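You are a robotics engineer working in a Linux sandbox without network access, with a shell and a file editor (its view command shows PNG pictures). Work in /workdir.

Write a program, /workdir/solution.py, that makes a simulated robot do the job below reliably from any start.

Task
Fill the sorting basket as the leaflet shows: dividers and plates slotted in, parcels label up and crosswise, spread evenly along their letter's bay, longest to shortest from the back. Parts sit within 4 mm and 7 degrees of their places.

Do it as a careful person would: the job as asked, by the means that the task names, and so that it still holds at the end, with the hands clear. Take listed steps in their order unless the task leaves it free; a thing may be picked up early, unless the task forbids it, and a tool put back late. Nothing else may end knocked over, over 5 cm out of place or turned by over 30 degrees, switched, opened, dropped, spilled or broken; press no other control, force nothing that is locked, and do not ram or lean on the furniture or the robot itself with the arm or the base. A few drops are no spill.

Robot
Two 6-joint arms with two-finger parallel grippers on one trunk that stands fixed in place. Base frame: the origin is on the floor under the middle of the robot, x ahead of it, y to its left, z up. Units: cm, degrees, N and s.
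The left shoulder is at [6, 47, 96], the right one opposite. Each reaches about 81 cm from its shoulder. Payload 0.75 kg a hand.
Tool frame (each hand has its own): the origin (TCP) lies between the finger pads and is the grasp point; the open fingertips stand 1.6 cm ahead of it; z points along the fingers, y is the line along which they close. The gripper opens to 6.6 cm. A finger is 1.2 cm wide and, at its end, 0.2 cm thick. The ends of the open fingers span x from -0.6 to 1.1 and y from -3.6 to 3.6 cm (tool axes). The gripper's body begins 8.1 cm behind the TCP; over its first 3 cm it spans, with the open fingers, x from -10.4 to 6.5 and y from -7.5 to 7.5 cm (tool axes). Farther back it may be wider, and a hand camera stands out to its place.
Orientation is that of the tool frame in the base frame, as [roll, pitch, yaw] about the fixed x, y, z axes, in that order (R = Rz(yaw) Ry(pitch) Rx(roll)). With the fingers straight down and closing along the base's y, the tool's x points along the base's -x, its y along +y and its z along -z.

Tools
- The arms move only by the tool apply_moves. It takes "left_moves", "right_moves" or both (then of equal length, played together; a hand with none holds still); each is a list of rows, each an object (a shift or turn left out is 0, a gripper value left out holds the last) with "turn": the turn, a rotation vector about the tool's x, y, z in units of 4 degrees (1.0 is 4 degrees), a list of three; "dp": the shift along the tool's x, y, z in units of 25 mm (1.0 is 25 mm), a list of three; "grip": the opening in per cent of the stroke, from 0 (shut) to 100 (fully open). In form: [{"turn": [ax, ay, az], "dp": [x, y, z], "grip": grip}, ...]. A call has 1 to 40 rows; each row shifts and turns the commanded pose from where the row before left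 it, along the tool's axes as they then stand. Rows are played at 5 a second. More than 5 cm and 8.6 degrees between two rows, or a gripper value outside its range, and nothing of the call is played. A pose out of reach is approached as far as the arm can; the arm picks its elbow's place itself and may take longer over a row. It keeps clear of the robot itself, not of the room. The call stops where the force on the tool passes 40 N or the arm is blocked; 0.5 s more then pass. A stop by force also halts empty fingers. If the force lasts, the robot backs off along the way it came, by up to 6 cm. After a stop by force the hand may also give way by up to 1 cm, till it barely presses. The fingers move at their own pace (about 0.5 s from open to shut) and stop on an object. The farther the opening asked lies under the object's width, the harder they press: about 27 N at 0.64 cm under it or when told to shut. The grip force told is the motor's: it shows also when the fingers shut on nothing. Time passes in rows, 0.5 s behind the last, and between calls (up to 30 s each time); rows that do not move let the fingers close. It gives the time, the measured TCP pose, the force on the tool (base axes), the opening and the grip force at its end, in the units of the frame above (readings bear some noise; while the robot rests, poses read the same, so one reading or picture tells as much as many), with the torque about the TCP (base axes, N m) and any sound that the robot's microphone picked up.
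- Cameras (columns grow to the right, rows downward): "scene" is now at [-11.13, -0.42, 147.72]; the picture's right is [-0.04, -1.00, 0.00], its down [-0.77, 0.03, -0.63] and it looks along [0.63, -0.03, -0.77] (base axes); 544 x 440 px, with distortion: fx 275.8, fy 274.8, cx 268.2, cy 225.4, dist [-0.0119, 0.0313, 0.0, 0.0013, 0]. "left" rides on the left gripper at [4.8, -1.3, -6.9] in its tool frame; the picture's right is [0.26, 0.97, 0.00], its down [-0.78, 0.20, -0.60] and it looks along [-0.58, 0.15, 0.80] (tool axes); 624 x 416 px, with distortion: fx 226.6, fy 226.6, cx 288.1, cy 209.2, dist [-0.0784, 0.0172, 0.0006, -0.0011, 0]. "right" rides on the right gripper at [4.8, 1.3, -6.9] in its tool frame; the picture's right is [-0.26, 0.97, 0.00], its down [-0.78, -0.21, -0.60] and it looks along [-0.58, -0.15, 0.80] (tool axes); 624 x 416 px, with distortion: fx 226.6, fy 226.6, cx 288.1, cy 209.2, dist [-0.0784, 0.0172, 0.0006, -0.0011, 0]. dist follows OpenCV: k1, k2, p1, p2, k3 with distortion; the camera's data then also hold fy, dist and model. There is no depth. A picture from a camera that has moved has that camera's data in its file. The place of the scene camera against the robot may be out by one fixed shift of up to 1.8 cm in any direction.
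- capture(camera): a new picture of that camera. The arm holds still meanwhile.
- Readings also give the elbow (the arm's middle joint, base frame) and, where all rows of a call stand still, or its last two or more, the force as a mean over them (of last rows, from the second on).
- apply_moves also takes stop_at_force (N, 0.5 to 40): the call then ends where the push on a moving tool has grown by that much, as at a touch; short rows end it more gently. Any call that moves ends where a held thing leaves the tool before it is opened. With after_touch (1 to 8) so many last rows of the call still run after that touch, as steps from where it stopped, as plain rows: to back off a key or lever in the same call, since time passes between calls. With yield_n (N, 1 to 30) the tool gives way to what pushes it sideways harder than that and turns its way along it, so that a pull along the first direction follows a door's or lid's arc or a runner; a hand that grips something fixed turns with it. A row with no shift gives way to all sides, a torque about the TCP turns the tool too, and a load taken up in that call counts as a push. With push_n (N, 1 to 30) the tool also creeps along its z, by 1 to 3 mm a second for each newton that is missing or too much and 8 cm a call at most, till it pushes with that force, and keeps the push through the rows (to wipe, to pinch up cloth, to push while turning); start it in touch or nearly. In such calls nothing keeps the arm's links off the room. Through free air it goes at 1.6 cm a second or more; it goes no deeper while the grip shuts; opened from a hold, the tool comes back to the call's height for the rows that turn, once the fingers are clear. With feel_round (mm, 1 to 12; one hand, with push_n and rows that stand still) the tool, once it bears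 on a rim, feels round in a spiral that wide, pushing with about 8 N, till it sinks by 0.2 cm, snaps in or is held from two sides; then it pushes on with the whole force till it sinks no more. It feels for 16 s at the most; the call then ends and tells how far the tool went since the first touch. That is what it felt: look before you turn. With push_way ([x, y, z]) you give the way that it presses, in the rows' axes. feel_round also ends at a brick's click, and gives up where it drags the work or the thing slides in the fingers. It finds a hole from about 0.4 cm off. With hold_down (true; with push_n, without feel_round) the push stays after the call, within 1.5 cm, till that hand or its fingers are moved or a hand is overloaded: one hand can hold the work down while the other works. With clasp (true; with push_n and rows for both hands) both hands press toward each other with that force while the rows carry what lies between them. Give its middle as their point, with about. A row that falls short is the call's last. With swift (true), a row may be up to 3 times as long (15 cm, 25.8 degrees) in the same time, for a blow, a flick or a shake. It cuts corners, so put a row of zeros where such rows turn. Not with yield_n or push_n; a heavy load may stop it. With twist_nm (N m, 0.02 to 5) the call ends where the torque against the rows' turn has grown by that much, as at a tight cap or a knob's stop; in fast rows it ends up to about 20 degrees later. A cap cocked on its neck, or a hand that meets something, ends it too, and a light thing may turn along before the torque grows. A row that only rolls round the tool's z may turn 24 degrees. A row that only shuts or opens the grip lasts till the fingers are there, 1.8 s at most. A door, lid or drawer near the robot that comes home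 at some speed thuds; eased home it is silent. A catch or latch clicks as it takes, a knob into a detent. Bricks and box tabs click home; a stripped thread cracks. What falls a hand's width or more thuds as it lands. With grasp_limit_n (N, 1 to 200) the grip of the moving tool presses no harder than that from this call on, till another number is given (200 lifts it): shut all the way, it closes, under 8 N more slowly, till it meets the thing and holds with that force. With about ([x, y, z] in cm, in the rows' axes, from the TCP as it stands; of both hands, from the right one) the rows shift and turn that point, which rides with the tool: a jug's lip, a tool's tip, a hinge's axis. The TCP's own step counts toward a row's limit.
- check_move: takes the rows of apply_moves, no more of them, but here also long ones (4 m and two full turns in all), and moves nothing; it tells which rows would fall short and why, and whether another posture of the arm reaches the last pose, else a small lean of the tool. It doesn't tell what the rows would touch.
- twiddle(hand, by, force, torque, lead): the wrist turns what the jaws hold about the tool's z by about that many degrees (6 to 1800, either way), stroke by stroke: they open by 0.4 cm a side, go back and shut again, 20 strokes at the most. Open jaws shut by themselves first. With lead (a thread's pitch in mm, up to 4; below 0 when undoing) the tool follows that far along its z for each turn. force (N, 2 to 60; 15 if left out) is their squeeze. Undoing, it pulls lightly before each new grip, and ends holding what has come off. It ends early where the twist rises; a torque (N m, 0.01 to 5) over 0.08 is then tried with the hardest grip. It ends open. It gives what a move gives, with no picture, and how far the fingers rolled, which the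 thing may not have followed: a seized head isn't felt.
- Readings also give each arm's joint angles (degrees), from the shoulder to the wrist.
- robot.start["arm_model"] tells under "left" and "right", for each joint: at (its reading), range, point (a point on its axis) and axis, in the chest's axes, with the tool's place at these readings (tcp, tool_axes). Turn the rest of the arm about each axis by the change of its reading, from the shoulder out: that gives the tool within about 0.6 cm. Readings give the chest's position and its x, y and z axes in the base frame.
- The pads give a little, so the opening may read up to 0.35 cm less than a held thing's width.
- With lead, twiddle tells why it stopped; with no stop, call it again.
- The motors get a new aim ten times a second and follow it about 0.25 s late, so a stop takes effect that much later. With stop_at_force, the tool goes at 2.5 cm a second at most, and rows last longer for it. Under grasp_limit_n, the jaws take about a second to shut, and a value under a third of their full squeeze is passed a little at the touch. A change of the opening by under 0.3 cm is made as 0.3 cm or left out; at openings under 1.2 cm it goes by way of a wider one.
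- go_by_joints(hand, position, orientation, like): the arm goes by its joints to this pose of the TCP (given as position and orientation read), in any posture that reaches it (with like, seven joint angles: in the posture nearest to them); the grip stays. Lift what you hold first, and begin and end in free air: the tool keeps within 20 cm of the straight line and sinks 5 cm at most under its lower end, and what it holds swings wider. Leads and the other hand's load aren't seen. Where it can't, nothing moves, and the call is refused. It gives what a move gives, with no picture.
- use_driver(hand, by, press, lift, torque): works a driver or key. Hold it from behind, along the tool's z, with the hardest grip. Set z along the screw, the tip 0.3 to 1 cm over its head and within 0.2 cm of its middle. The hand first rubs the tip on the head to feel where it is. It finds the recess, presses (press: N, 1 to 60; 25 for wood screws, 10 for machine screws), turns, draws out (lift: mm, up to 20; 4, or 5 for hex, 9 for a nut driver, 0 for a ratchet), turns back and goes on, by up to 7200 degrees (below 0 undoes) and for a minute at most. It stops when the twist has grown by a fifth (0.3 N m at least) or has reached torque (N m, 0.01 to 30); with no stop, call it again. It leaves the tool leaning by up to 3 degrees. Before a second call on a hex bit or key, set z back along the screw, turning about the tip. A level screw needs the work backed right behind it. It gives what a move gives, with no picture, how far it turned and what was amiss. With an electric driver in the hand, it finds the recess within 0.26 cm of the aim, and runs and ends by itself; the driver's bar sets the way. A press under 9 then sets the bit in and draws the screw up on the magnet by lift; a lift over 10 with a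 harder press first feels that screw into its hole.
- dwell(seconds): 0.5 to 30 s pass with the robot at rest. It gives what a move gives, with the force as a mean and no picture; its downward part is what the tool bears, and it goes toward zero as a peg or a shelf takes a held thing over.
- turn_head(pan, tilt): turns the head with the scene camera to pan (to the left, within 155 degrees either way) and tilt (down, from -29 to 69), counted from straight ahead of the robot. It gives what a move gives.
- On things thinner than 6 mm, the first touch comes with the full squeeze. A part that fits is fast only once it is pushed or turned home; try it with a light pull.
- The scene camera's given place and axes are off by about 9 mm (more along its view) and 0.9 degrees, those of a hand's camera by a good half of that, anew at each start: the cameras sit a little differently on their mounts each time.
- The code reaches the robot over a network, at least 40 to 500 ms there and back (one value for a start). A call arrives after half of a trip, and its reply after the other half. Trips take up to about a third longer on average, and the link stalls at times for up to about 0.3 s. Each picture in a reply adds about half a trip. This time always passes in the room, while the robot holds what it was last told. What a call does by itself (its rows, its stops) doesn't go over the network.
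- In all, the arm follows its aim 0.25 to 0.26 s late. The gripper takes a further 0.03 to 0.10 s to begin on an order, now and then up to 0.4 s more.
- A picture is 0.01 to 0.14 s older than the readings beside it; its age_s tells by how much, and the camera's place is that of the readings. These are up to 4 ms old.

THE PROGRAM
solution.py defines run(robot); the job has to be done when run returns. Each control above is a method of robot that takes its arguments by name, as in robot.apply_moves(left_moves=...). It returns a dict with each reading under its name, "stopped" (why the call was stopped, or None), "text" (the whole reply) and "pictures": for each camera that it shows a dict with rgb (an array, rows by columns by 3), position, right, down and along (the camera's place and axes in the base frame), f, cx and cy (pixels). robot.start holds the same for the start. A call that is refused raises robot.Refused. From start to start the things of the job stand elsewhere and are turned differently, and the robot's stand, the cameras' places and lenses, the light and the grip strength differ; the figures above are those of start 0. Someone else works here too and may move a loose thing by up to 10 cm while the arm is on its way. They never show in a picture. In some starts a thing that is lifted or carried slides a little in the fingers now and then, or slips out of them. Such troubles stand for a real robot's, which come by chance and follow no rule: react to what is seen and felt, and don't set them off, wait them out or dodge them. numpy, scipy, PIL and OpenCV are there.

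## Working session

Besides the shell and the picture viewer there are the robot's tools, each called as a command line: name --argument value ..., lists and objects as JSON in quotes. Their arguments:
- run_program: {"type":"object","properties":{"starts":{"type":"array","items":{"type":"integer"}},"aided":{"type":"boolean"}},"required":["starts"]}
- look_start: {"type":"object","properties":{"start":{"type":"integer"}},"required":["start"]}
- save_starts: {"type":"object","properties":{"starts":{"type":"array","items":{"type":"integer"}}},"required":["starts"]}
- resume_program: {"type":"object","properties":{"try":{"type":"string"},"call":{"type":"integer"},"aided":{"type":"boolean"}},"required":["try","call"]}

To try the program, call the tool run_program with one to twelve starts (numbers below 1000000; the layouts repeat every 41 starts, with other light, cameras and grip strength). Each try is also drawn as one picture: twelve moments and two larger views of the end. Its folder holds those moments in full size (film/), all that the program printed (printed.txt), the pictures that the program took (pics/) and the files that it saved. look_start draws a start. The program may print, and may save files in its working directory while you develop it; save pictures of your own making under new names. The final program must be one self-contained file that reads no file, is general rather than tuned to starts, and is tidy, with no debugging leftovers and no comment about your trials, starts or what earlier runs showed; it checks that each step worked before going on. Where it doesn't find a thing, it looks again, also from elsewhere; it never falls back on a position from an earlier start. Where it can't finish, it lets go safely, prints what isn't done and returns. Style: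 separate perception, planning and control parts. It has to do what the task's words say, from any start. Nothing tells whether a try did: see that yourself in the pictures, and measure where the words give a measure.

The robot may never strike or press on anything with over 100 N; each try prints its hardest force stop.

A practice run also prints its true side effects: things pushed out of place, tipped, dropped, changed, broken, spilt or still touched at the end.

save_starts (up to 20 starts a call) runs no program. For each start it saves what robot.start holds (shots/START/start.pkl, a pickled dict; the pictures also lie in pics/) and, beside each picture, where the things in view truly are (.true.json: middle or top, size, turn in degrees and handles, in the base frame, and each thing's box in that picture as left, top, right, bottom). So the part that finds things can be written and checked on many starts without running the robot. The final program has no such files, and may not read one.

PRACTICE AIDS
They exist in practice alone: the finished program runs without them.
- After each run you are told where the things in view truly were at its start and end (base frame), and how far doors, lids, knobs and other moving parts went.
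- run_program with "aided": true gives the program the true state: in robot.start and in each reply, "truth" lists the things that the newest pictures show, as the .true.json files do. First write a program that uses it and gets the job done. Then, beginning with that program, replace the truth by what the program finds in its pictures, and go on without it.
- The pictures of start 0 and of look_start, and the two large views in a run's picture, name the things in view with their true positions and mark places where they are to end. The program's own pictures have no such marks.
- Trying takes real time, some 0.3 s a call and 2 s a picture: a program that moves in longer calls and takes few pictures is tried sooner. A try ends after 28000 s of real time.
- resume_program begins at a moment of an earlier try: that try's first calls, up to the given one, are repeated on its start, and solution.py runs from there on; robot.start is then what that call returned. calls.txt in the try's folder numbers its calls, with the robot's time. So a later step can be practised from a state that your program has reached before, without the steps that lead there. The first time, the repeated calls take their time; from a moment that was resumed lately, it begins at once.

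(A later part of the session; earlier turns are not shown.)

```bash
cd /workdir && cut -c1-170 runs/049_start94/log.txt | sed -n 60,330p
```

```text
  v48 confirm moved 0.02 0 truth-est [ 0.03 -0.05 -0.04] yaw -0 tilt 0 (est tilt 0)
 put right axis y pad [-0.12  0.    1.27] lean 60 tip 0 at [56.21  2.05 89.8 ]
  v49 grip unseen truth-est [-0.12 -0.11  0.02] yaw 0 tilt 1 (est tilt 1)
    basket unseen [ 0.11 -0.16] -0.03
  tilt 0
  v50 offer moved 0.15 0 truth-est [-0.16  0.1   0.06] yaw -0 tilt 1 (est tilt 1)
    sinks 1 False [0.11 0.14 0.75] F [7.1 3.8 0.5] w 0.29
  peck failed [-0.18  0.16 -0.93  0.65  0.26  0.16]
  v51 offer moved 0.39 0 truth-est [-0.22  0.1   0.17] yaw -1 tilt 2 (est tilt 2)
    sinks 1 False [0.21 0.06 0.63] F [ 0.4 -0.1  0.3] w 0.29
  peck failed [-0.09  0.25 -0.38  1.18  0.39  0.26]
  v52 offer moved 0.21 0 truth-est [-0.4   0.23  0.31] yaw -1 tilt 2 (est tilt 2)
    sinks 1 False [0.2  0.13 0.61] F [ 7.9  5.5 -0.4] w 0.29
  peck failed [-0.1   0.08 -1.19  0.4   0.1   0.37]
  v53 offer moved 0.08 0 truth-est [-0.43  0.26  0.31] yaw -1 tilt 1 (est tilt 2)
    sinks 1 False [0.28 0.13 0.69] F [2.1 1.7 4.2] w 0.29
  peck failed [-0.05  0.15 -0.98  0.66  0.61 -0.05]
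  v54 offer moved 0.05 0 truth-est [-0.37  0.2   0.24] yaw -1 tilt 1 (est tilt 2)
    sinks 1 False [0.27 0.03 0.66] F [1.8 0.3 0.9] w 0.29
  peck failed [ 0.04  0.19 -1.26  0.64  0.74 -0.2 ]
  v55 offer moved 0.04 0 truth-est [-0.4   0.26  0.19] yaw -1 tilt 1 (est tilt 2)
    sinks 1 False [0.36 0.08 0.63] F [1.6 1.7 0.1] w 0.29
  peck failed [-0.09  0.17 -1.4  -0.18  1.16 -0.5 ]
  v56 offer moved 0.04 0 truth-est [-0.38  0.24  0.23] yaw -1 tilt 1 (est tilt 2)
    sinks 1 False [0.3  0.05 0.71] F [ 6.2  4.  -0.4] w 0.29
  peck failed [ 0.02  0.14 -1.33  0.31  0.74 -0.23]
  v57 offer moved 0.04 0 truth-est [-0.33  0.25  0.22] yaw -1 tilt 2 (est tilt 2)
    sinks 1 False [ 0.18 -0.02  0.67] F [-1.2 -1.9  5.2] w 0.29
  peck failed [ 0.05  0.06 -1.31  0.57  0.4  -0.14]
  v58 offer moved 0.06 0 truth-est [-0.32  0.13  0.22] yaw -1 tilt 1 (est tilt 2)
    sinks 1 False [0.32 0.05 0.62] F [-6.2 -3.7  6.5] w 0.29
  peck failed [-0.08  0.09 -0.9   0.73  0.79 -0.14]
  v59 offer moved 0.05 0 truth-est [-0.43  0.14 -0.  ] yaw -1 tilt 2 (est tilt 2)
    sinks 1 False [0.3  0.08 0.67] F [7.3 4.7 1.3] w 0.29
  peck failed [ 0.07  0.06 -1.33  0.43  0.03 -0.05]
  v60 offer moved 0.03 0 truth-est [-0.34  0.23  0.24] yaw -1 tilt 2 (est tilt 2)
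    sinks 1 False [0.25 0.05 0.63] F [-3.3 -1.1  5.4] w 0.29
  peck failed [-0.01  0.04 -0.99  0.78  0.13  0.01]
  v61 offer moved 0.09 0 truth-est [-0.42  0.22  0.26] yaw -1 tilt 2 (est tilt 2)
    sinks 1 False [0.31 0.11 0.72] F [ 0.2 -1.2  5.7] w 0.29
  peck failed [-0.07 -0.1  -1.01  0.62  0.48  0.26]
  EXC Trouble('the plate A does not go in')
  TROUBLE t=627 real 829 call 319 v62 NoneType: None

  RELOCATE t=632 real 836 call 321 v62
    basket unseen [ 0.11 -0.11] 0.00
 put right axis y pad [-0.4  -0.25  1.33] lean 60 tip 0 at [56.17  2.11 89.8 ]
  v65 grip unseen truth-est [-0.41  0.16  0.1 ] yaw -1 tilt 1 (est tilt 1)
    basket unseen [ 0.06 -0.09] -0.06
  tilt 0
  v66 offer moved 0.27 0 truth-est [-0.3   0.15  0.16] yaw -1 tilt 1 (est tilt 1)
    sinks 1 False [0.12 0.12 0.51] F [-1.3 -0.5  1.8] w 0.29
  peck failed [-0.2   0.13 -0.56  1.16  0.47  0.68]
  v67 offer moved 0.26 0 truth-est [-0.4   0.24  0.27] yaw -2 tilt 1 (est tilt 1)
    sinks 1 False [0.19 0.12 0.7 ] F [-1.6 -1.7  4.5] w 0.29
  peck failed [ 0.01  0.22 -1.03  0.8  -0.1   0.14]
  v68 offer moved 0.09 0 truth-est [-0.46  0.2   0.29] yaw -1 tilt 1 (est tilt 1)
    sinks 1 False [0.22 0.09 0.79] F [5.9 3.6 4.3] w 0.29
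  peck failed [-0.04  0.16 -1.26  0.31  0.43 -0.17]
  v69 offer moved 0.11 0 truth-est [-0.38  0.22  0.21] yaw -2 tilt 1 (est tilt 1)
    sinks 1 False [0.13 0.06 0.71] F [-0.2 -1.   4.5] w 0.29
  peck failed [ 0.04  0.03 -1.32  0.62  0.5   0.13]
  v70 offer moved 0.07 0 truth-est [-0.37  0.21  0.34] yaw -2 tilt 1 (est tilt 1)
    sinks 1 False [0.16 0.2  0.76] F [1.5 0.3 7.2] w 0.29
  peck failed [-0.14 -0.04 -1.06  0.69  0.54  0.23]
  v71 offer moved 0.03 0 truth-est [-0.35  0.23  0.27] yaw -1 tilt 1 (est tilt 1)
    sinks 1 False [0.18 0.15 0.73] F [4.2 1.8 5.2] w 0.29
  peck failed [-0.05 -0.01 -1.3   0.27  0.46 -0.09]
  v72 offer moved 0.03 0 truth-est [-0.34  0.23  0.2 ] yaw -2 tilt 1 (est tilt 2)
    sinks 1 False [0.1  0.14 0.77] F [-2.3 -1.4  5.8] w 0.29
  peck failed [ 0.03 -0.05 -1.03  0.53  0.52  0.19]
  v73 offer moved 0.01 0 truth-est [-0.37  0.19  0.18] yaw -1 tilt 1 (est tilt 1)
    sinks 1 False [0.15 0.18 1.02] F [1.8 1.9 0.7] w 0.29
  peck failed [ 0.06 -0.03 -1.09  0.79  0.46  0.5 ]
  v74 offer moved 0.08 0 truth-est [-0.35  0.18  0.13] yaw -1 tilt 2 (est tilt 2)
    sinks 1 False [0.15 0.04 0.7 ] F [-3.8 -3.   5.7] w 0.29
  peck failed [ 0.07 -0.05 -1.04  0.85  0.22 -0.1 ]
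  v75 offer moved 0.04 0 truth-est [-0.36  0.18  0.21] yaw -2 tilt 1 (est tilt 1)
    sinks 1 False [0.18 0.15 0.67] F [5.5 2.7 4.7] w 0.29
  peck failed [-0.11 -0.22 -1.36  0.36  0.37  0.2 ]
  v76 offer moved 0.20 0 truth-est [-0.47  0.21  0.31] yaw -2 tilt 2 (est tilt 1)
    sinks 1 False [ 0.3  -0.    0.85] F [-4.5 -3.4  6.7] w 0.29
  peck failed [ 0.32  0.26 -1.2   0.78  0.11 -0.17]
  v77 offer moved 0.04 0 truth-est [-0.44  0.21  0.18] yaw -2 tilt 2 (est tilt 1)
    sinks 1 False [0.27 0.13 0.86] F [4.2 2.1 5.3] w 0.29
  peck failed [ 0.1  -0.05 -0.87  0.64  0.24  0.39]
  EXC Trouble('the plate A does not go in')
  TROUBLE t=781 real 1062 call 423 v78 NoneType: None

  RELOCATE t=785 real 1068 call 425 v78
    basket unseen [ 0.1  -0.09] -0.03
 put right axis y pad [-0.46 -0.26  1.21] lean 60 tip 0 at [56.21  2.15 89.8 ]
  v81 grip unseen truth-est [-0.33  0.17  0.05] yaw -2 tilt 1 (est tilt 1)
    basket unseen [ 0.1  -0.06] -0.03
  tilt 0
  v82 offer moved 0.18 0 truth-est [-0.38  0.18  0.18] yaw -2 tilt 1 (est tilt 1)
    sinks 1 False [0.14 0.2  0.66] F [-3.5 -4.2  3.5] w 0.29
  peck failed [-0.2   0.15 -0.96  0.51  0.88  0.04]
  v83 offer moved 0.03 0 truth-est [-0.32  0.15  0.12] yaw -2 tilt 2 (est tilt 2)
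    sinks 1 False [0.17 0.17 0.66] F [-0.6 -0.2  3.7] w 0.29
  peck failed [-0.1   0.15 -1.14  0.5   0.38 -0.02]
  v84 offer moved 0.08 0 truth-est [-0.42  0.2   0.25] yaw -2 tilt 2 (est tilt 2)
    sinks 1 False [0.22 0.14 0.72] F [3.9 2.4 1.5] w 0.29
  peck failed [-0.11  0.11 -0.94  0.33  0.32  0.07]
  v85 offer moved 0.08 0 truth-est [-0.37  0.16  0.2 ] yaw -2 tilt 3 (est tilt 2)
    sinks 1 False [0.13 0.08 0.69] F [-2.5 -3.1  3.7] w 0.29
  peck failed [ 0.02  0.06 -1.1   0.58  0.5  -0.2 ]
  v86 offer moved 0.20 0 truth-est [-0.46  0.18  0.2 ] yaw -2 tilt 2 (est tilt 1)
    sinks 1 False [0.18 0.18 0.84] F [-0.3 -0.7  3.1] w 0.29
  peck failed [-0.09  0.02 -0.8   0.5   0.41 -0.09]
  v87 offer moved 0.09 0 truth-est [-0.33  0.21  0.15] yaw -2 tilt 2 (est tilt 2)
    sinks 1 False [0.12 0.2  0.77] F [-2.9 -2.8  5.5] w 0.29
  peck failed [-0.04 -0.01 -1.    0.44  0.38 -0.08]
  v88 offer moved 0.05 0 truth-est [-0.33  0.24  0.21] yaw -2 tilt 2 (est tilt 2)
    sinks 1 False [0.08 0.26 1.03] F [ 5.8  3.2 -0.3] w 0.29
  peck failed [-0.03 -0.09 -1.3   0.23  0.39  0.31]
  v89 offer moved 0.06 0 truth-est [-0.34  0.21  0.17] yaw -2 tilt 2 (est tilt 2)
    sinks 1 False [0.11 0.11 0.7 ] F [0.3 0.5 3.1] w 0.29
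  peck failed [ 0.08  0.05 -1.27  0.73  0.57  0.02]
  v90 offer moved 0.08 0 truth-est [-0.38  0.19  0.18] yaw -2 tilt 2 (est tilt 1)
    sinks 1 False [0.12 0.06 0.76] F [-6.  -4.2  4. ] w 0.29
  peck failed [ 0.22 -0.06 -1.29  0.29  0.23 -0.14]
  v91 offer moved 0.08 0 truth-est [-0.4   0.21  0.25] yaw -2 tilt 2 (est tilt 2)
    sinks 1 False [0.25 0.08 0.83] F [-3.4 -3.1  5.3] w 0.29
  peck failed [-0.03 -0.11 -0.99  0.8   0.15  0.28]
  v92 offer moved 0.01 0 truth-est [-0.37  0.21  0.28] yaw -2 tilt 2 (est tilt 2)
    sinks 1 False [0.18 0.04 0.82] F [0.5 0.2 3.5] w 0.29
  peck failed [-0.06 -0.11 -1.04  0.68  0.37  0.16]
  v93 offer moved 0.07 0 truth-est [-0.41  0.23  0.25] yaw -2 tilt 2 (est tilt 2)
    sinks 1 False [0.23 0.04 0.77] F [-4.7 -4.6  5.6] w 0.29
  peck failed [ 0.26  0.52 -1.07  0.56 -0.06 -0.34]
  EXC Trouble('the plate A does not go in')
  TROUBLE t=958 real 1328 call 549 v94 NoneType: None

  RELOCATE t=962 real 1333 call 551 v94
    basket unseen [ 0.11 -0.08] -0.04
 put right axis y pad [-0.44 -0.21  1.26] lean 60 tip 0 at [56.18  2.18 89.8 ]
  v97 grip unseen truth-est [-0.41  0.21  0.08] yaw -2 tilt 2 (est tilt 1)
    basket unseen [ 0.08 -0.03] -0.02
  tilt 0
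  v98 offer moved 0.08 0 truth-est [-0.33  0.18  0.22] yaw -2 tilt 2 (est tilt 1)
    sinks 1 False [0.01 0.2  0.83] F [-4.3 -2.3  4.4] w 0.29
  peck failed [-0.22  0.1  -1.08  0.68  0.6  -0.03]
  v99 offer moved 0.15 0 truth-est [-0.33  0.18  0.2 ] yaw -2 tilt 2 (est tilt 1)
    sinks 1 False [0.28 0.06 0.91] F [-0.2  0.4  0.7] w 0.29
  peck failed [-0.1   0.09 -1.27  0.44  0.33  0.07]
  v100 offer moved 0.03 0 truth-est [-0.32  0.21  0.15] yaw -2 tilt 2 (est tilt 1)
    sinks 1 False [ 0.2  -0.03  0.71] F [-3.  -3.3  3.8] w 0.29
  peck failed [ 0.03  0.13 -1.24  0.43  0.18 -0.16]
  v101 offer moved 0.05 0 truth-est [-0.3   0.22  0.21] yaw -2 tilt 1 (est tilt 1)
    sinks 1 False [0.2  0.09 0.68] F [-2.3 -2.4  3.4] w 0.29
  peck failed [-0.06  0.08 -1.01  0.57  0.75 -0.13]
  v102 offer moved 0.15 0 truth-est [-0.39  0.16  0.16] yaw -3 tilt 2 (est tilt 1)
    sinks 1 False [0.24 0.04 0.79] F [ 5.3  3.9 -0.2] w 0.29
  peck failed [ 0.03  0.1  -1.24  0.24  0.1   0.17]
  v103 offer moved 0.14 0 truth-est [-0.35  0.16  0.24] yaw -3 tilt 2 (est tilt 1)
    sinks 1 False [0.18 0.13 0.68] F [7.8 3.5 1.4] w 0.29
  peck failed [-0.07 -0.01 -1.23  0.11  0.31  0.17]
  v104 offer moved 0.03 0 truth-est [-0.42  0.22  0.2 ] yaw -2 tilt 2 (est tilt 1)
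    sinks 1 False [0.26 0.07 0.68] F [6.4 3.9 3.6] w 0.29
  peck failed [ 0.04  0.08 -1.21  0.65  0.23  0.11]
  v105 offer moved 0.01 0 truth-est [-0.36  0.25  0.24] yaw -2 tilt 2 (est tilt 1)
    sinks 1 False [0.12 0.03 0.69] F [ 0.8 -0.4  2.5] w 0.29
  peck failed [ 0.08  0.   -1.16  0.51  0.33 -0.01]
  v106 offer moved 0.03 0 truth-est [-0.34  0.22  0.23] yaw -2 tilt 2 (est tilt 1)
    sinks 1 False [0.14 0.18 0.66] F [1.7 1.  6.8] w 0.29
  peck failed [-0.11 -0.22 -0.9   0.64  0.6   0.21]
  v107 offer moved 0.04 0 truth-est [-0.37  0.23  0.21] yaw -2 tilt 1 (est tilt 2)
    sinks 1 False [0.21 0.02 0.71] F [-3.  -1.9  2.9] w 0.29
  peck failed [ 0.2   0.01 -1.1   0.4   0.37 -0.02]
  v108 offer moved 0.05 0 truth-est [-0.39  0.21  0.21] yaw -2 tilt 2 (est tilt 1)
    sinks 1 False [0.06 0.14 0.74] F [-0.5  0.   2.6] w 0.29
  peck failed [ 0.   -0.2  -1.14  0.56  0.3   0.03]
  v109 offer moved 0.09 0 truth-est [-0.35  0.18  0.19] yaw -2 tilt 1 (est tilt 1)
    sinks 1 False [0.05 0.17 0.66] F [-0.6  0.3  2.6] w 0.29
  peck failed [ 0.17 -0.06 -0.87  0.59  0.47  0.04]
  EXC Trouble('the plate A does not go in')
  TROUBLE t=1127 real 1573 call 672 v110 NoneType: None

  RELOCATE t=1131 real 1578 call 674 v110
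    basket unseen [ 0.12 -0.06] 0.01
 put right axis y pad [-0.42 -0.19  1.38] lean 60 tip 0 at [56.19  2.17 89.8 ]
  v113 grip unseen truth-est [-0.3   0.2   0.25] yaw -2 tilt 2 (est tilt 1)
    basket unseen [ 0.1  -0.05] -0.01
  tilt 12
  v114 offer moved 0.10 1 truth-est [-0.29  0.2   0.18] yaw -2 tilt 11 (est tilt 11)
    sinks 1 True [ 0.22 -0.04  0.3 ] F [-1.9 -3.2  0.9] w 0.29
    sinks 4 False [ 0.36 -0.13  0.74] F [-6.5 -5.3  3.9] w 0.29
  v115 offer moved 0.07 0 truth-est [-0.35  0.19  0.16] yaw -2 tilt 1 (est tilt 1)
    sinks 1 False [0.05 0.13 0.62] F [-1.4 -0.3  3.9] w 0.29
  peck failed [ 1.31  0.05 -1.18  0.58 12.34  0.28]
  v116 offer moved 0.10 0 truth-est [-0.31  0.21  0.22] yaw -2 tilt 12 (est tilt 13)
    sinks 1 False [0.14 0.03 0.72] F [-4.  -3.3  2.1] w 0.29
  peck failed [ 1.38  0.02 -1.11  0.58 12.48 -0.14]
  v117 offer moved 0.05 0 truth-est [-0.41  0.23  0.28] yaw -2 tilt 12 (est tilt 13)
    sinks 1 False [0.1  0.08 0.76] F [-0.6 -0.3  2.3] w 0.29
  peck failed [ 1.28  0.01 -0.97  1.05 12.77 -0.07]
  v118 offer moved 0.07 0 truth-est [-0.36  0.19  0.2 ] yaw -2 tilt 12 (est tilt 13)
    sinks 1 False [ 0.16 -0.01  0.69] F [ 2.4 -0.6  7.1] w 0.29
  peck failed [ 1.38 -0.09 -1.08  0.52 12.29 -0.24]
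  v119 offer moved 0.03 0 truth-est [-0.25  0.12  0.13] yaw -2 tilt 12 (est tilt 13)
    sinks 1 True [0.   0.13 0.32] F [ 0.5  0.8 -0.1] w 0.29
    sinks 4 False [ 0.13 -0.03  0.71] F [-6.6 -5.9  4.3] w 0.29
  v120 offer moved 0.04 0 truth-est [-0.3   0.19  0.15] yaw -2 tilt 1 (est tilt 1)
    sinks 1 True [-0.05  0.03 -0.01] F [-3.5 -1.9  1.9] w 0.29
    sinks 4 True [0.05 0.04 0.37] F [-8.1 -5.9  1.5] w 0.29
    sinks 1 True [0.11 0.02 0.41] F [-3.9 -4.1  2.2] w 0.29
  NOT SEATED [-0.09  0.45  0.59  0.48  0.4   0.22] left
  peck failed [ 1.35  0.53 -1.04  0.74 12.51 -0.16]
  v122 offer moved 0.11 0 truth-est [-0.29  0.13  0.13] yaw -2 tilt 2 (est tilt 1)
    basket [0.25 0.23 0.01] [0.53 0.21] 0.12
    sinks 1 False [0.17 0.02 0.57] F [-2.5 -2.3  4.1] w 0.29
  peck failed [ 1.35 -0.22 -1.09  0.43 12.06  0.04]
  v123 offer moved 0.25 0 truth-est [-0.38  0.24  0.28] yaw -2 tilt 11 (est tilt 12)
    sinks 1 True [0.03 0.06 0.18] F [-2.6 -2.2  0.9] w 0.29
    sinks 4 True [ 0.09 -0.07  0.38] F [-6.3 -5.   1.8] w 0.29
    sinks 1 True [ 0.21 -0.03  0.43] F [-2.  -3.1  3.3] w 0.29
  NOT SEATED [-0.03  0.61  0.61  0.99  0.41 -0.  ] left
  peck failed [ 1.22  0.3  -1.14  0.36 11.84 -0.04]
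  v125 offer moved 0.12 0 truth-est [-0.39  0.15  0.12] yaw -2 tilt 2 (est tilt 1)
    basket [ 0.36  0.29 -0.23] [0.89 0.5 ] -0.10
    sinks 1 False [ 0.29 -0.07  0.66] F [-2.1 -2.9  5.1] w 0.29
  peck failed [ 1.48 -0.24 -1.26  0.28 11.6   0.04]
  v126 offer moved 0.16 0 truth-est [-0.38  0.21  0.24] yaw -2 tilt 11 (est tilt 12)
    sinks 1 True [-0.05  0.14  0.18] F [ 0.  -0.3  1.5] w 0.29
    sinks 4 True [-0.05  0.14  0.11] F [-4.9 -3.5 -0.1] w 0.29
    sinks 1 True [-0.06  0.12  0.09] F [-0.6  0.   0.2] w 0.29
  NOT SEATED [-0.18 -0.49 -0.01  0.2   0.14  0.26] left
  peck failed [ 1.29 -0.49 -1.32  0.25 11.64  0.16]
  v128 offer moved 0.20 0 truth-est [-0.29  0.12  0.12] yaw -2 tilt 2 (est tilt 0)
    sinks 1 True [-0.02  0.03  0.06] F [-4.2 -2.5  2.5] w 0.29
    sinks 4 True [0.03 0.02 0.42] F [-6.5 -5.8  1.8] w 0.29
    sinks 1 True [0.13 0.01 0.34] F [ 0.6 -0.3  3.4] w 0.29
  NOT SEATED [-0.01  0.45  0.34  0.4   0.31 -0.01] left
  peck failed [ 1.38  0.43 -1.31  0.23 12.08 -0.19]
  EXC Trouble('the plate A does not go in')
  TROUBLE t=1333 real 1884 call 800 v130 NoneType: None

 put right axis y pad [-0.38 -0.14  1.33] lean 60 tip 0 at [ 44.85 -36.42  78.54]
  v130 grip unseen truth-est [-0.27  0.19  0.06] yaw -2 tilt 2 (est tilt 1)
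  NO WATCH
  tilt -16
  v131 grip unseen truth-est [-0.25  0.21  0.08] yaw -3 tilt 17 (est tilt 16)
    sinks 1 False [-0.2   0.08  0.45] F [-8.3 -3.5 15.9] w 0.29
  peck failed [ -1.53  -0.4   -1.55  -0.45 -15.94   0.11]
  v132 grip unseen truth-est [-0.24  0.19  0.09] yaw -2 tilt 16 (est tilt 15)
    sinks 1 False [-0.02 -0.02  0.45] F [-7.6 -2.4 14.6] w 0.29
  peck failed [ -1.42  -0.19  -1.5   -0.26 -16.04  -0.12]
  v133 grip unseen truth-est [-0.25  0.17  0.11] yaw -2 tilt 17 (est tilt 16)
    sinks 1 False [0.01 0.05 0.46] F [-6.2 -2.5 13.6] w 0.29
  peck failed [ -1.44  -0.09  -1.48  -0.4  -16.31   0.05]
  v134 grip unseen truth-est [-0.3   0.23  0.08] yaw -2 tilt 16 (est tilt 15)
    sinks 1 True [ 0.02 -0.   -0.01] F [-1.6 -0.3  1.4] w 0.29
    sinks 4 True [ 0.08 -0.18  0.04] F [ 0.3 -0.6  1.8] w 0.29
    sinks 1 True [ 0.11 -0.11  0.2 ] F [-0.8 -1.   5.2] w 0.29
  seated [ 0.09  0.25 -0.07  0.92  0.58 -0.13] right
  v135 RESULT plate A +0 [ 39.08 -12.17 -11.25   0.29] truth-est [ 0.04 -0.   -0.05] yaw -1 tilt 0 (est tilt 0)
plate C t=1408 real 1989 call 849 v136
 pick right axis y pad [0.  0.  1.3] lean 20 tip 0 at [ 49.31 -36.5   78.55]
  v136 confirm moved 0.04 0 truth-est [ 0.05  0.07 -0.05] yaw 0 tilt 0 (est tilt 0)
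 put right axis y pad [-0.04  0.    1.18] lean 20 tip 0 at [ 57.02 -19.63  89.8 ]
  v137 grip unseen truth-est [-0.06 -0.01  0.02] yaw -0 tilt 0 (est tilt 0)
    basket [ 0.2   0.14 -0.24] [1.09 0.66] -0.36
  tilt 16
  v138 offer moved 0.04 0 truth-est [ 0.05 -0.04  0.05] yaw 0 tilt 16 (est tilt 16)
    sinks 1 True [ 0.03 -0.02 -0.17] F [-0.9 -1.9  2.9] w 0.29
    sinks 4 True [ 0.04 -0.07 -0.32] F [-1.7 -1.8  0.1] w 0.29
    sinks 1 True [ 0.1  -0.12  0.31] F [ 3.7 -0.1  8.3] w 0.29
  seated [ 0.11  0.12  0.06  0.13 -0.   -0.04] left
  v140 RESULT plate C +0 [0. 0. 0. 0.] truth-est [0.04 0.07 0.  ] yaw 0 tilt 0 (est tilt 0)
plate B t=1474 real 2081 call 880 v141
```

```bash
cd /workdir && cut -c1-150 runs/049_start94/log.txt | sed -n '1,60p;331,385p' | grep -v sinks
```

```text
home [41.02 -8.98] 0.1320374424183231 t=99 real 82 call 32 v14
survey t=150 real 254 call 57 v26 missing [] leaflet 12.0
SPOILED left divider -3.4454928746130333
left divider t=150 real 254 call 57 v26
 pick right axis y pad [0.  0.  1.9] lean 0 tip 0 at [ 36.68 -45.    79.71]
  v26 confirm moved 0.14 0 truth-est [ 3.22  0.15 -0.01] yaw 0 tilt 0 (est tilt 0)
 put right axis y pad [-0.02  0.    1.88] lean 0 tip 0 at [41.01 -3.41 80.1 ]
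  v27 grip unseen truth-est [3.24 0.01 0.13] yaw 0 tilt 0 (est tilt 0)
  tilt 0
  v28 grip unseen truth-est [ 3.45 -0.02  0.79] yaw -0 tilt 10 (est tilt 0)
  v29 grip unseen truth-est [ 3.44 -0.11  2.04] yaw 0 tilt 28 (est tilt 3)
  v30 grip unseen truth-est [ 3.41 -0.11  2.13] yaw 0 tilt 28 (est tilt 3)
  EXC Trouble('the left divider does not go in')
  TROUBLE t=252 real 352 call 98 v31 NoneType: None

  RELOCATE t=258 real 358 call 100 v31
 put right axis y pad [-0.02  0.    1.88] lean 0 tip 0 at [41.08 -3.36 80.1 ]
  v33 offer moved 4.04 26 truth-est [ 0.03  0.   -0.09] yaw -0 tilt 26 (est tilt 25)
  v34 grip unseen truth-est [ 0.03  0.   -0.09] yaw -0 tilt 26 (est tilt 25)
 put right axis y pad [-3.24  0.    1.42] lean 26 tip 0 at [ 41.13 -14.47  80.1 ]
  v35 offer moved 0.22 0 truth-est [-0.06 -0.02 -0.05] yaw 0 tilt 0 (est tilt 0)
  v36 grip unseen truth-est [ 0.04 -0.02 -0.15] yaw 0 tilt 0 (est tilt 0)
  tilt 0
  v37 grip unseen truth-est [-0.03 -0.01  0.14] yaw 0 tilt 0 (est tilt 0)
  seated [-0.03 -0.01 -0.14  0.03  0.27 -0.05] right
  v38 RESULT left divider +0 [  0.   -11.14   0.     0.  ] truth-est [-0.02 -0.   -0.  ] yaw -0 tilt 0 (est tilt 0)
 pick right axis y pad [0.  0.  1.9] lean 0 tip 0 at [ 41.15 -14.48  80.1 ]
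  v39 confirm moved 0.06 0 truth-est [ 0.03 -0.02 -0.  ] yaw 0 tilt 0 (est tilt 0)
 put right axis y pad [0.16 0.   1.88] lean 0 tip 0 at [41.08 -3.34 80.1 ]
  v40 offer moved 0.13 0 truth-est [-0.01 -0.12 -0.08] yaw 0 tilt 0 (est tilt 0)
  v41 grip unseen truth-est [-0.01 -0.02 -0.18] yaw 0 tilt 0 (est tilt 0)
    basket [-0.04 -0.23 -0.01] [ 0.03 -0.15] -0.06
  tilt 0
  v42 grip unseen truth-est [-0.03 -0.17 -0.07] yaw -0 tilt 0 (est tilt 0)
  seated [ 0.03  0.16  0.04  0.24 -0.16 -0.09] right
  v43 RESULT left divider +0 [0. 0. 0. 0.] truth-est [ 0.01  0.01 -0.  ] yaw 0 tilt 0 (est tilt 0)
right divider t=388 real 505 call 155 v44
 pick right axis y pad [0.  0.  1.9] lean 0 tip 0 at [ 39.88 -50.11  79.7 ]
  v44 confirm moved 0.14 0 truth-est [ 0.03  0.07 -0.  ] yaw -0 tilt 0 (est tilt 0)
 put right axis y pad [-0.03  0.    1.91] lean 0 tip 0 at [ 41.11 -14.74  80.1 ]
  v45 grip unseen truth-est [-0.08 -0.02  0.05] yaw 0 tilt 0 (est tilt 0)
  tilt 0
  v46 grip unseen truth-est [-0.08 -0.1   0.09] yaw 0 tilt 0 (est tilt 0)
  seated [ 0.14  0.05 -0.03  0.1  -0.24 -0.31] right
  v47 RESULT right divider +0 [-0. -0.  0.  0.] truth-est [ 0.09 -0.07 -0.  ] yaw 0 tilt 0 (est tilt 0)
plate A t=441 real 564 call 183 v48
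 pick right axis y pad [0.  0.  1.3] lean 60 tip 0 at [ 44.85 -36.44  78.54]
  v48 confirm moved 0.02 0 truth-est [ 0.03 -0.05 -0.04] yaw -0 tilt 0 (est tilt 0)
 pick right axis y pad [0.  0.  1.3] lean 40 tip 0 at [ 53.96 -36.4   78.55]
  v141 confirm moved 0.09 0 truth-est [ 0.02 -0.03 -0.05] yaw -1 tilt 0 (est tilt 0)
 put right axis y pad [0.06 0.   1.23] lean 40 tip 0 at [57.26 -8.44 89.8 ]
  v142 grip unseen truth-est [-0.03 -0.04  0.07] yaw 0 tilt 1 (est tilt 0)
  tilt 12
  v143 offer moved 0.15 0 truth-est [-0.02 -0.06  0.05] yaw -1 tilt 12 (est tilt 12)
  seated [ 0.06  0.16  0.09  0.28  0.18 -0.08] left
  v145 RESULT plate B +0 [0. 0. 0. 0.] truth-est [-0.01  0.12  0.  ] yaw 0 tilt 0 (est tilt 0)
slide to [-1.03  2.  ] t=1530 real 2160 call 909 v146
    basket [-0.07  0.14  0.01] [1.14 0.73] -0.38
    basket [ 0.04 -0.05 -0.03] [1.18 0.69] -0.41
    both [-0.01  0.01  0.02] at [ 0.06  1.48 -1.19] lead [[-0.7, 0.4, -0.3], [0.0, 0.3, 0.4]] [1.42, 1.42]
    both [-0.02 -0.03 -0.04] at [-0.55  2.   -0.23] lead [[-0.9, 0.3, -0.3], [-0.1, 0.2, 0.4]] [1.42, 1.45]
  RELOCATE t=1574 real 2214 call 936 v152
plate A t=1622 real 2252 call 954 v160
 pick right axis y pad [1. 0. 0.] lean 50 tip 0 at [ 44.85 -36.37  78.55]
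  v160 confirm moved 0.03 0 truth-est [ 0.06 -0.02 -0.05] yaw -1 tilt 0 (est tilt 0)
 pass handover to left at [ 33.43   0.   101.  ]
  v161 grip unseen truth-est [-0.14 -0.11 -0.05] yaw 0 tilt 0 (est tilt 0)
  v162 offer unseen truth-est [-0.14 -0.11 -0.05] yaw 0 tilt 0 (est tilt 0)
 put left axis y pad [-0.95  0.    1.72] lean 50 tip 0 at [55.56  4.12 89.8 ]
  v163 grip unseen truth-est [-0.13  0.07 -0.08] yaw 0 tilt 1 (est tilt 0)
    basket unseen [-0.59  1.98] -0.28
  tilt -16
  v164 offer moved 0.17 1 truth-est [-0.03  0.02 -0.04] yaw 1 tilt 16 (est tilt 16)
  seated [-0.24  0.02  0.02  0.35 -0.39 -0.01] right
    basket unseen [-0.64  1.94] -0.35
  v167 RESULT plate A +1 [ 0. -0.  0.  0.] truth-est [-0.07  0.03  0.  ] yaw 0 tilt 0 (est tilt 0)
thick parcel t=1716 real 2376 call 997 v168
 pick left axis y pad [0.  0.  0.4] lean 0 tip 0 at [43.76 28.6  77.8 ]
  v168 confirm moved 0.04 0 truth-est [ 0.01 -0.09  0.  ] yaw 1 tilt 0 (est tilt 0)
 put left axis y pad [-0.09  0.    0.36] lean 0 tip 19 at [49.14  4.23 78.2 ]
  v169 grip unseen truth-est [-0.06 -0.08  0.12] yaw -0 tilt 18 (est tilt 18)
  v170 grip unseen truth-est [-0.02 -0.11  0.09] yaw -0 tilt 18 (est tilt 19)
  v171 RESULT thick parcel +0 [-0.04 -0.03 -0.01 -1.76] truth-est [ 0.03 -0.05  0.01] yaw 1 tilt 0 (est tilt 0)
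flat parcel t=1758 real 2419 call 1017 v172
 pick right axis y pad [-1.4  0.  -0.4] lean 0 tip 0 at [ 35.36 -36.95  76.76]
  v172 confirm moved 0.04 1 truth-est [-0.05 -0.01 -0.06] yaw -179 tilt 180 (est tilt 180)
 pass handover to left at [ 40.41   6.   107.  ]
  v173 grip unseen truth-est [-0.08 -0.05  0.05] yaw -180 tilt 116 (est tilt 116)
  v174 offer moved 0.39 179 truth-est [ 0.16  0.19 -0.12] yaw -0 tilt 116 (est tilt 116)
 pass handover to left at [ 40.41   0.   107.  ]
  v175 grip unseen truth-est [-0.04  0.14 -0.26] yaw -0 tilt 91 (est tilt 90)
  v176 offer moved 0.33 0 truth-est [-0.06  0.13  0.06] yaw -0 tilt 91 (est tilt 90)
 put left axis y pad [-1.35  0.    0.38] lean 10 tip 13 at [42.1   4.25 77.15]
  v177 grip moved 0.18 0 truth-est [-0.12  0.04  0.03] yaw 0 tilt 13 (est tilt 13)
  v178 grip moved 0.07 0 truth-est [-0.06  0.1   0.03] yaw 1 tilt 12 (est tilt 13)
    basket unseen [-0.58  2.07] -0.14
  v179 RESULT flat parcel +0 [-0.07 -0.09  0.    0.31] truth-est [-0.07  0.02 -0.05] yaw -0 tilt 0 (est tilt 0)
```

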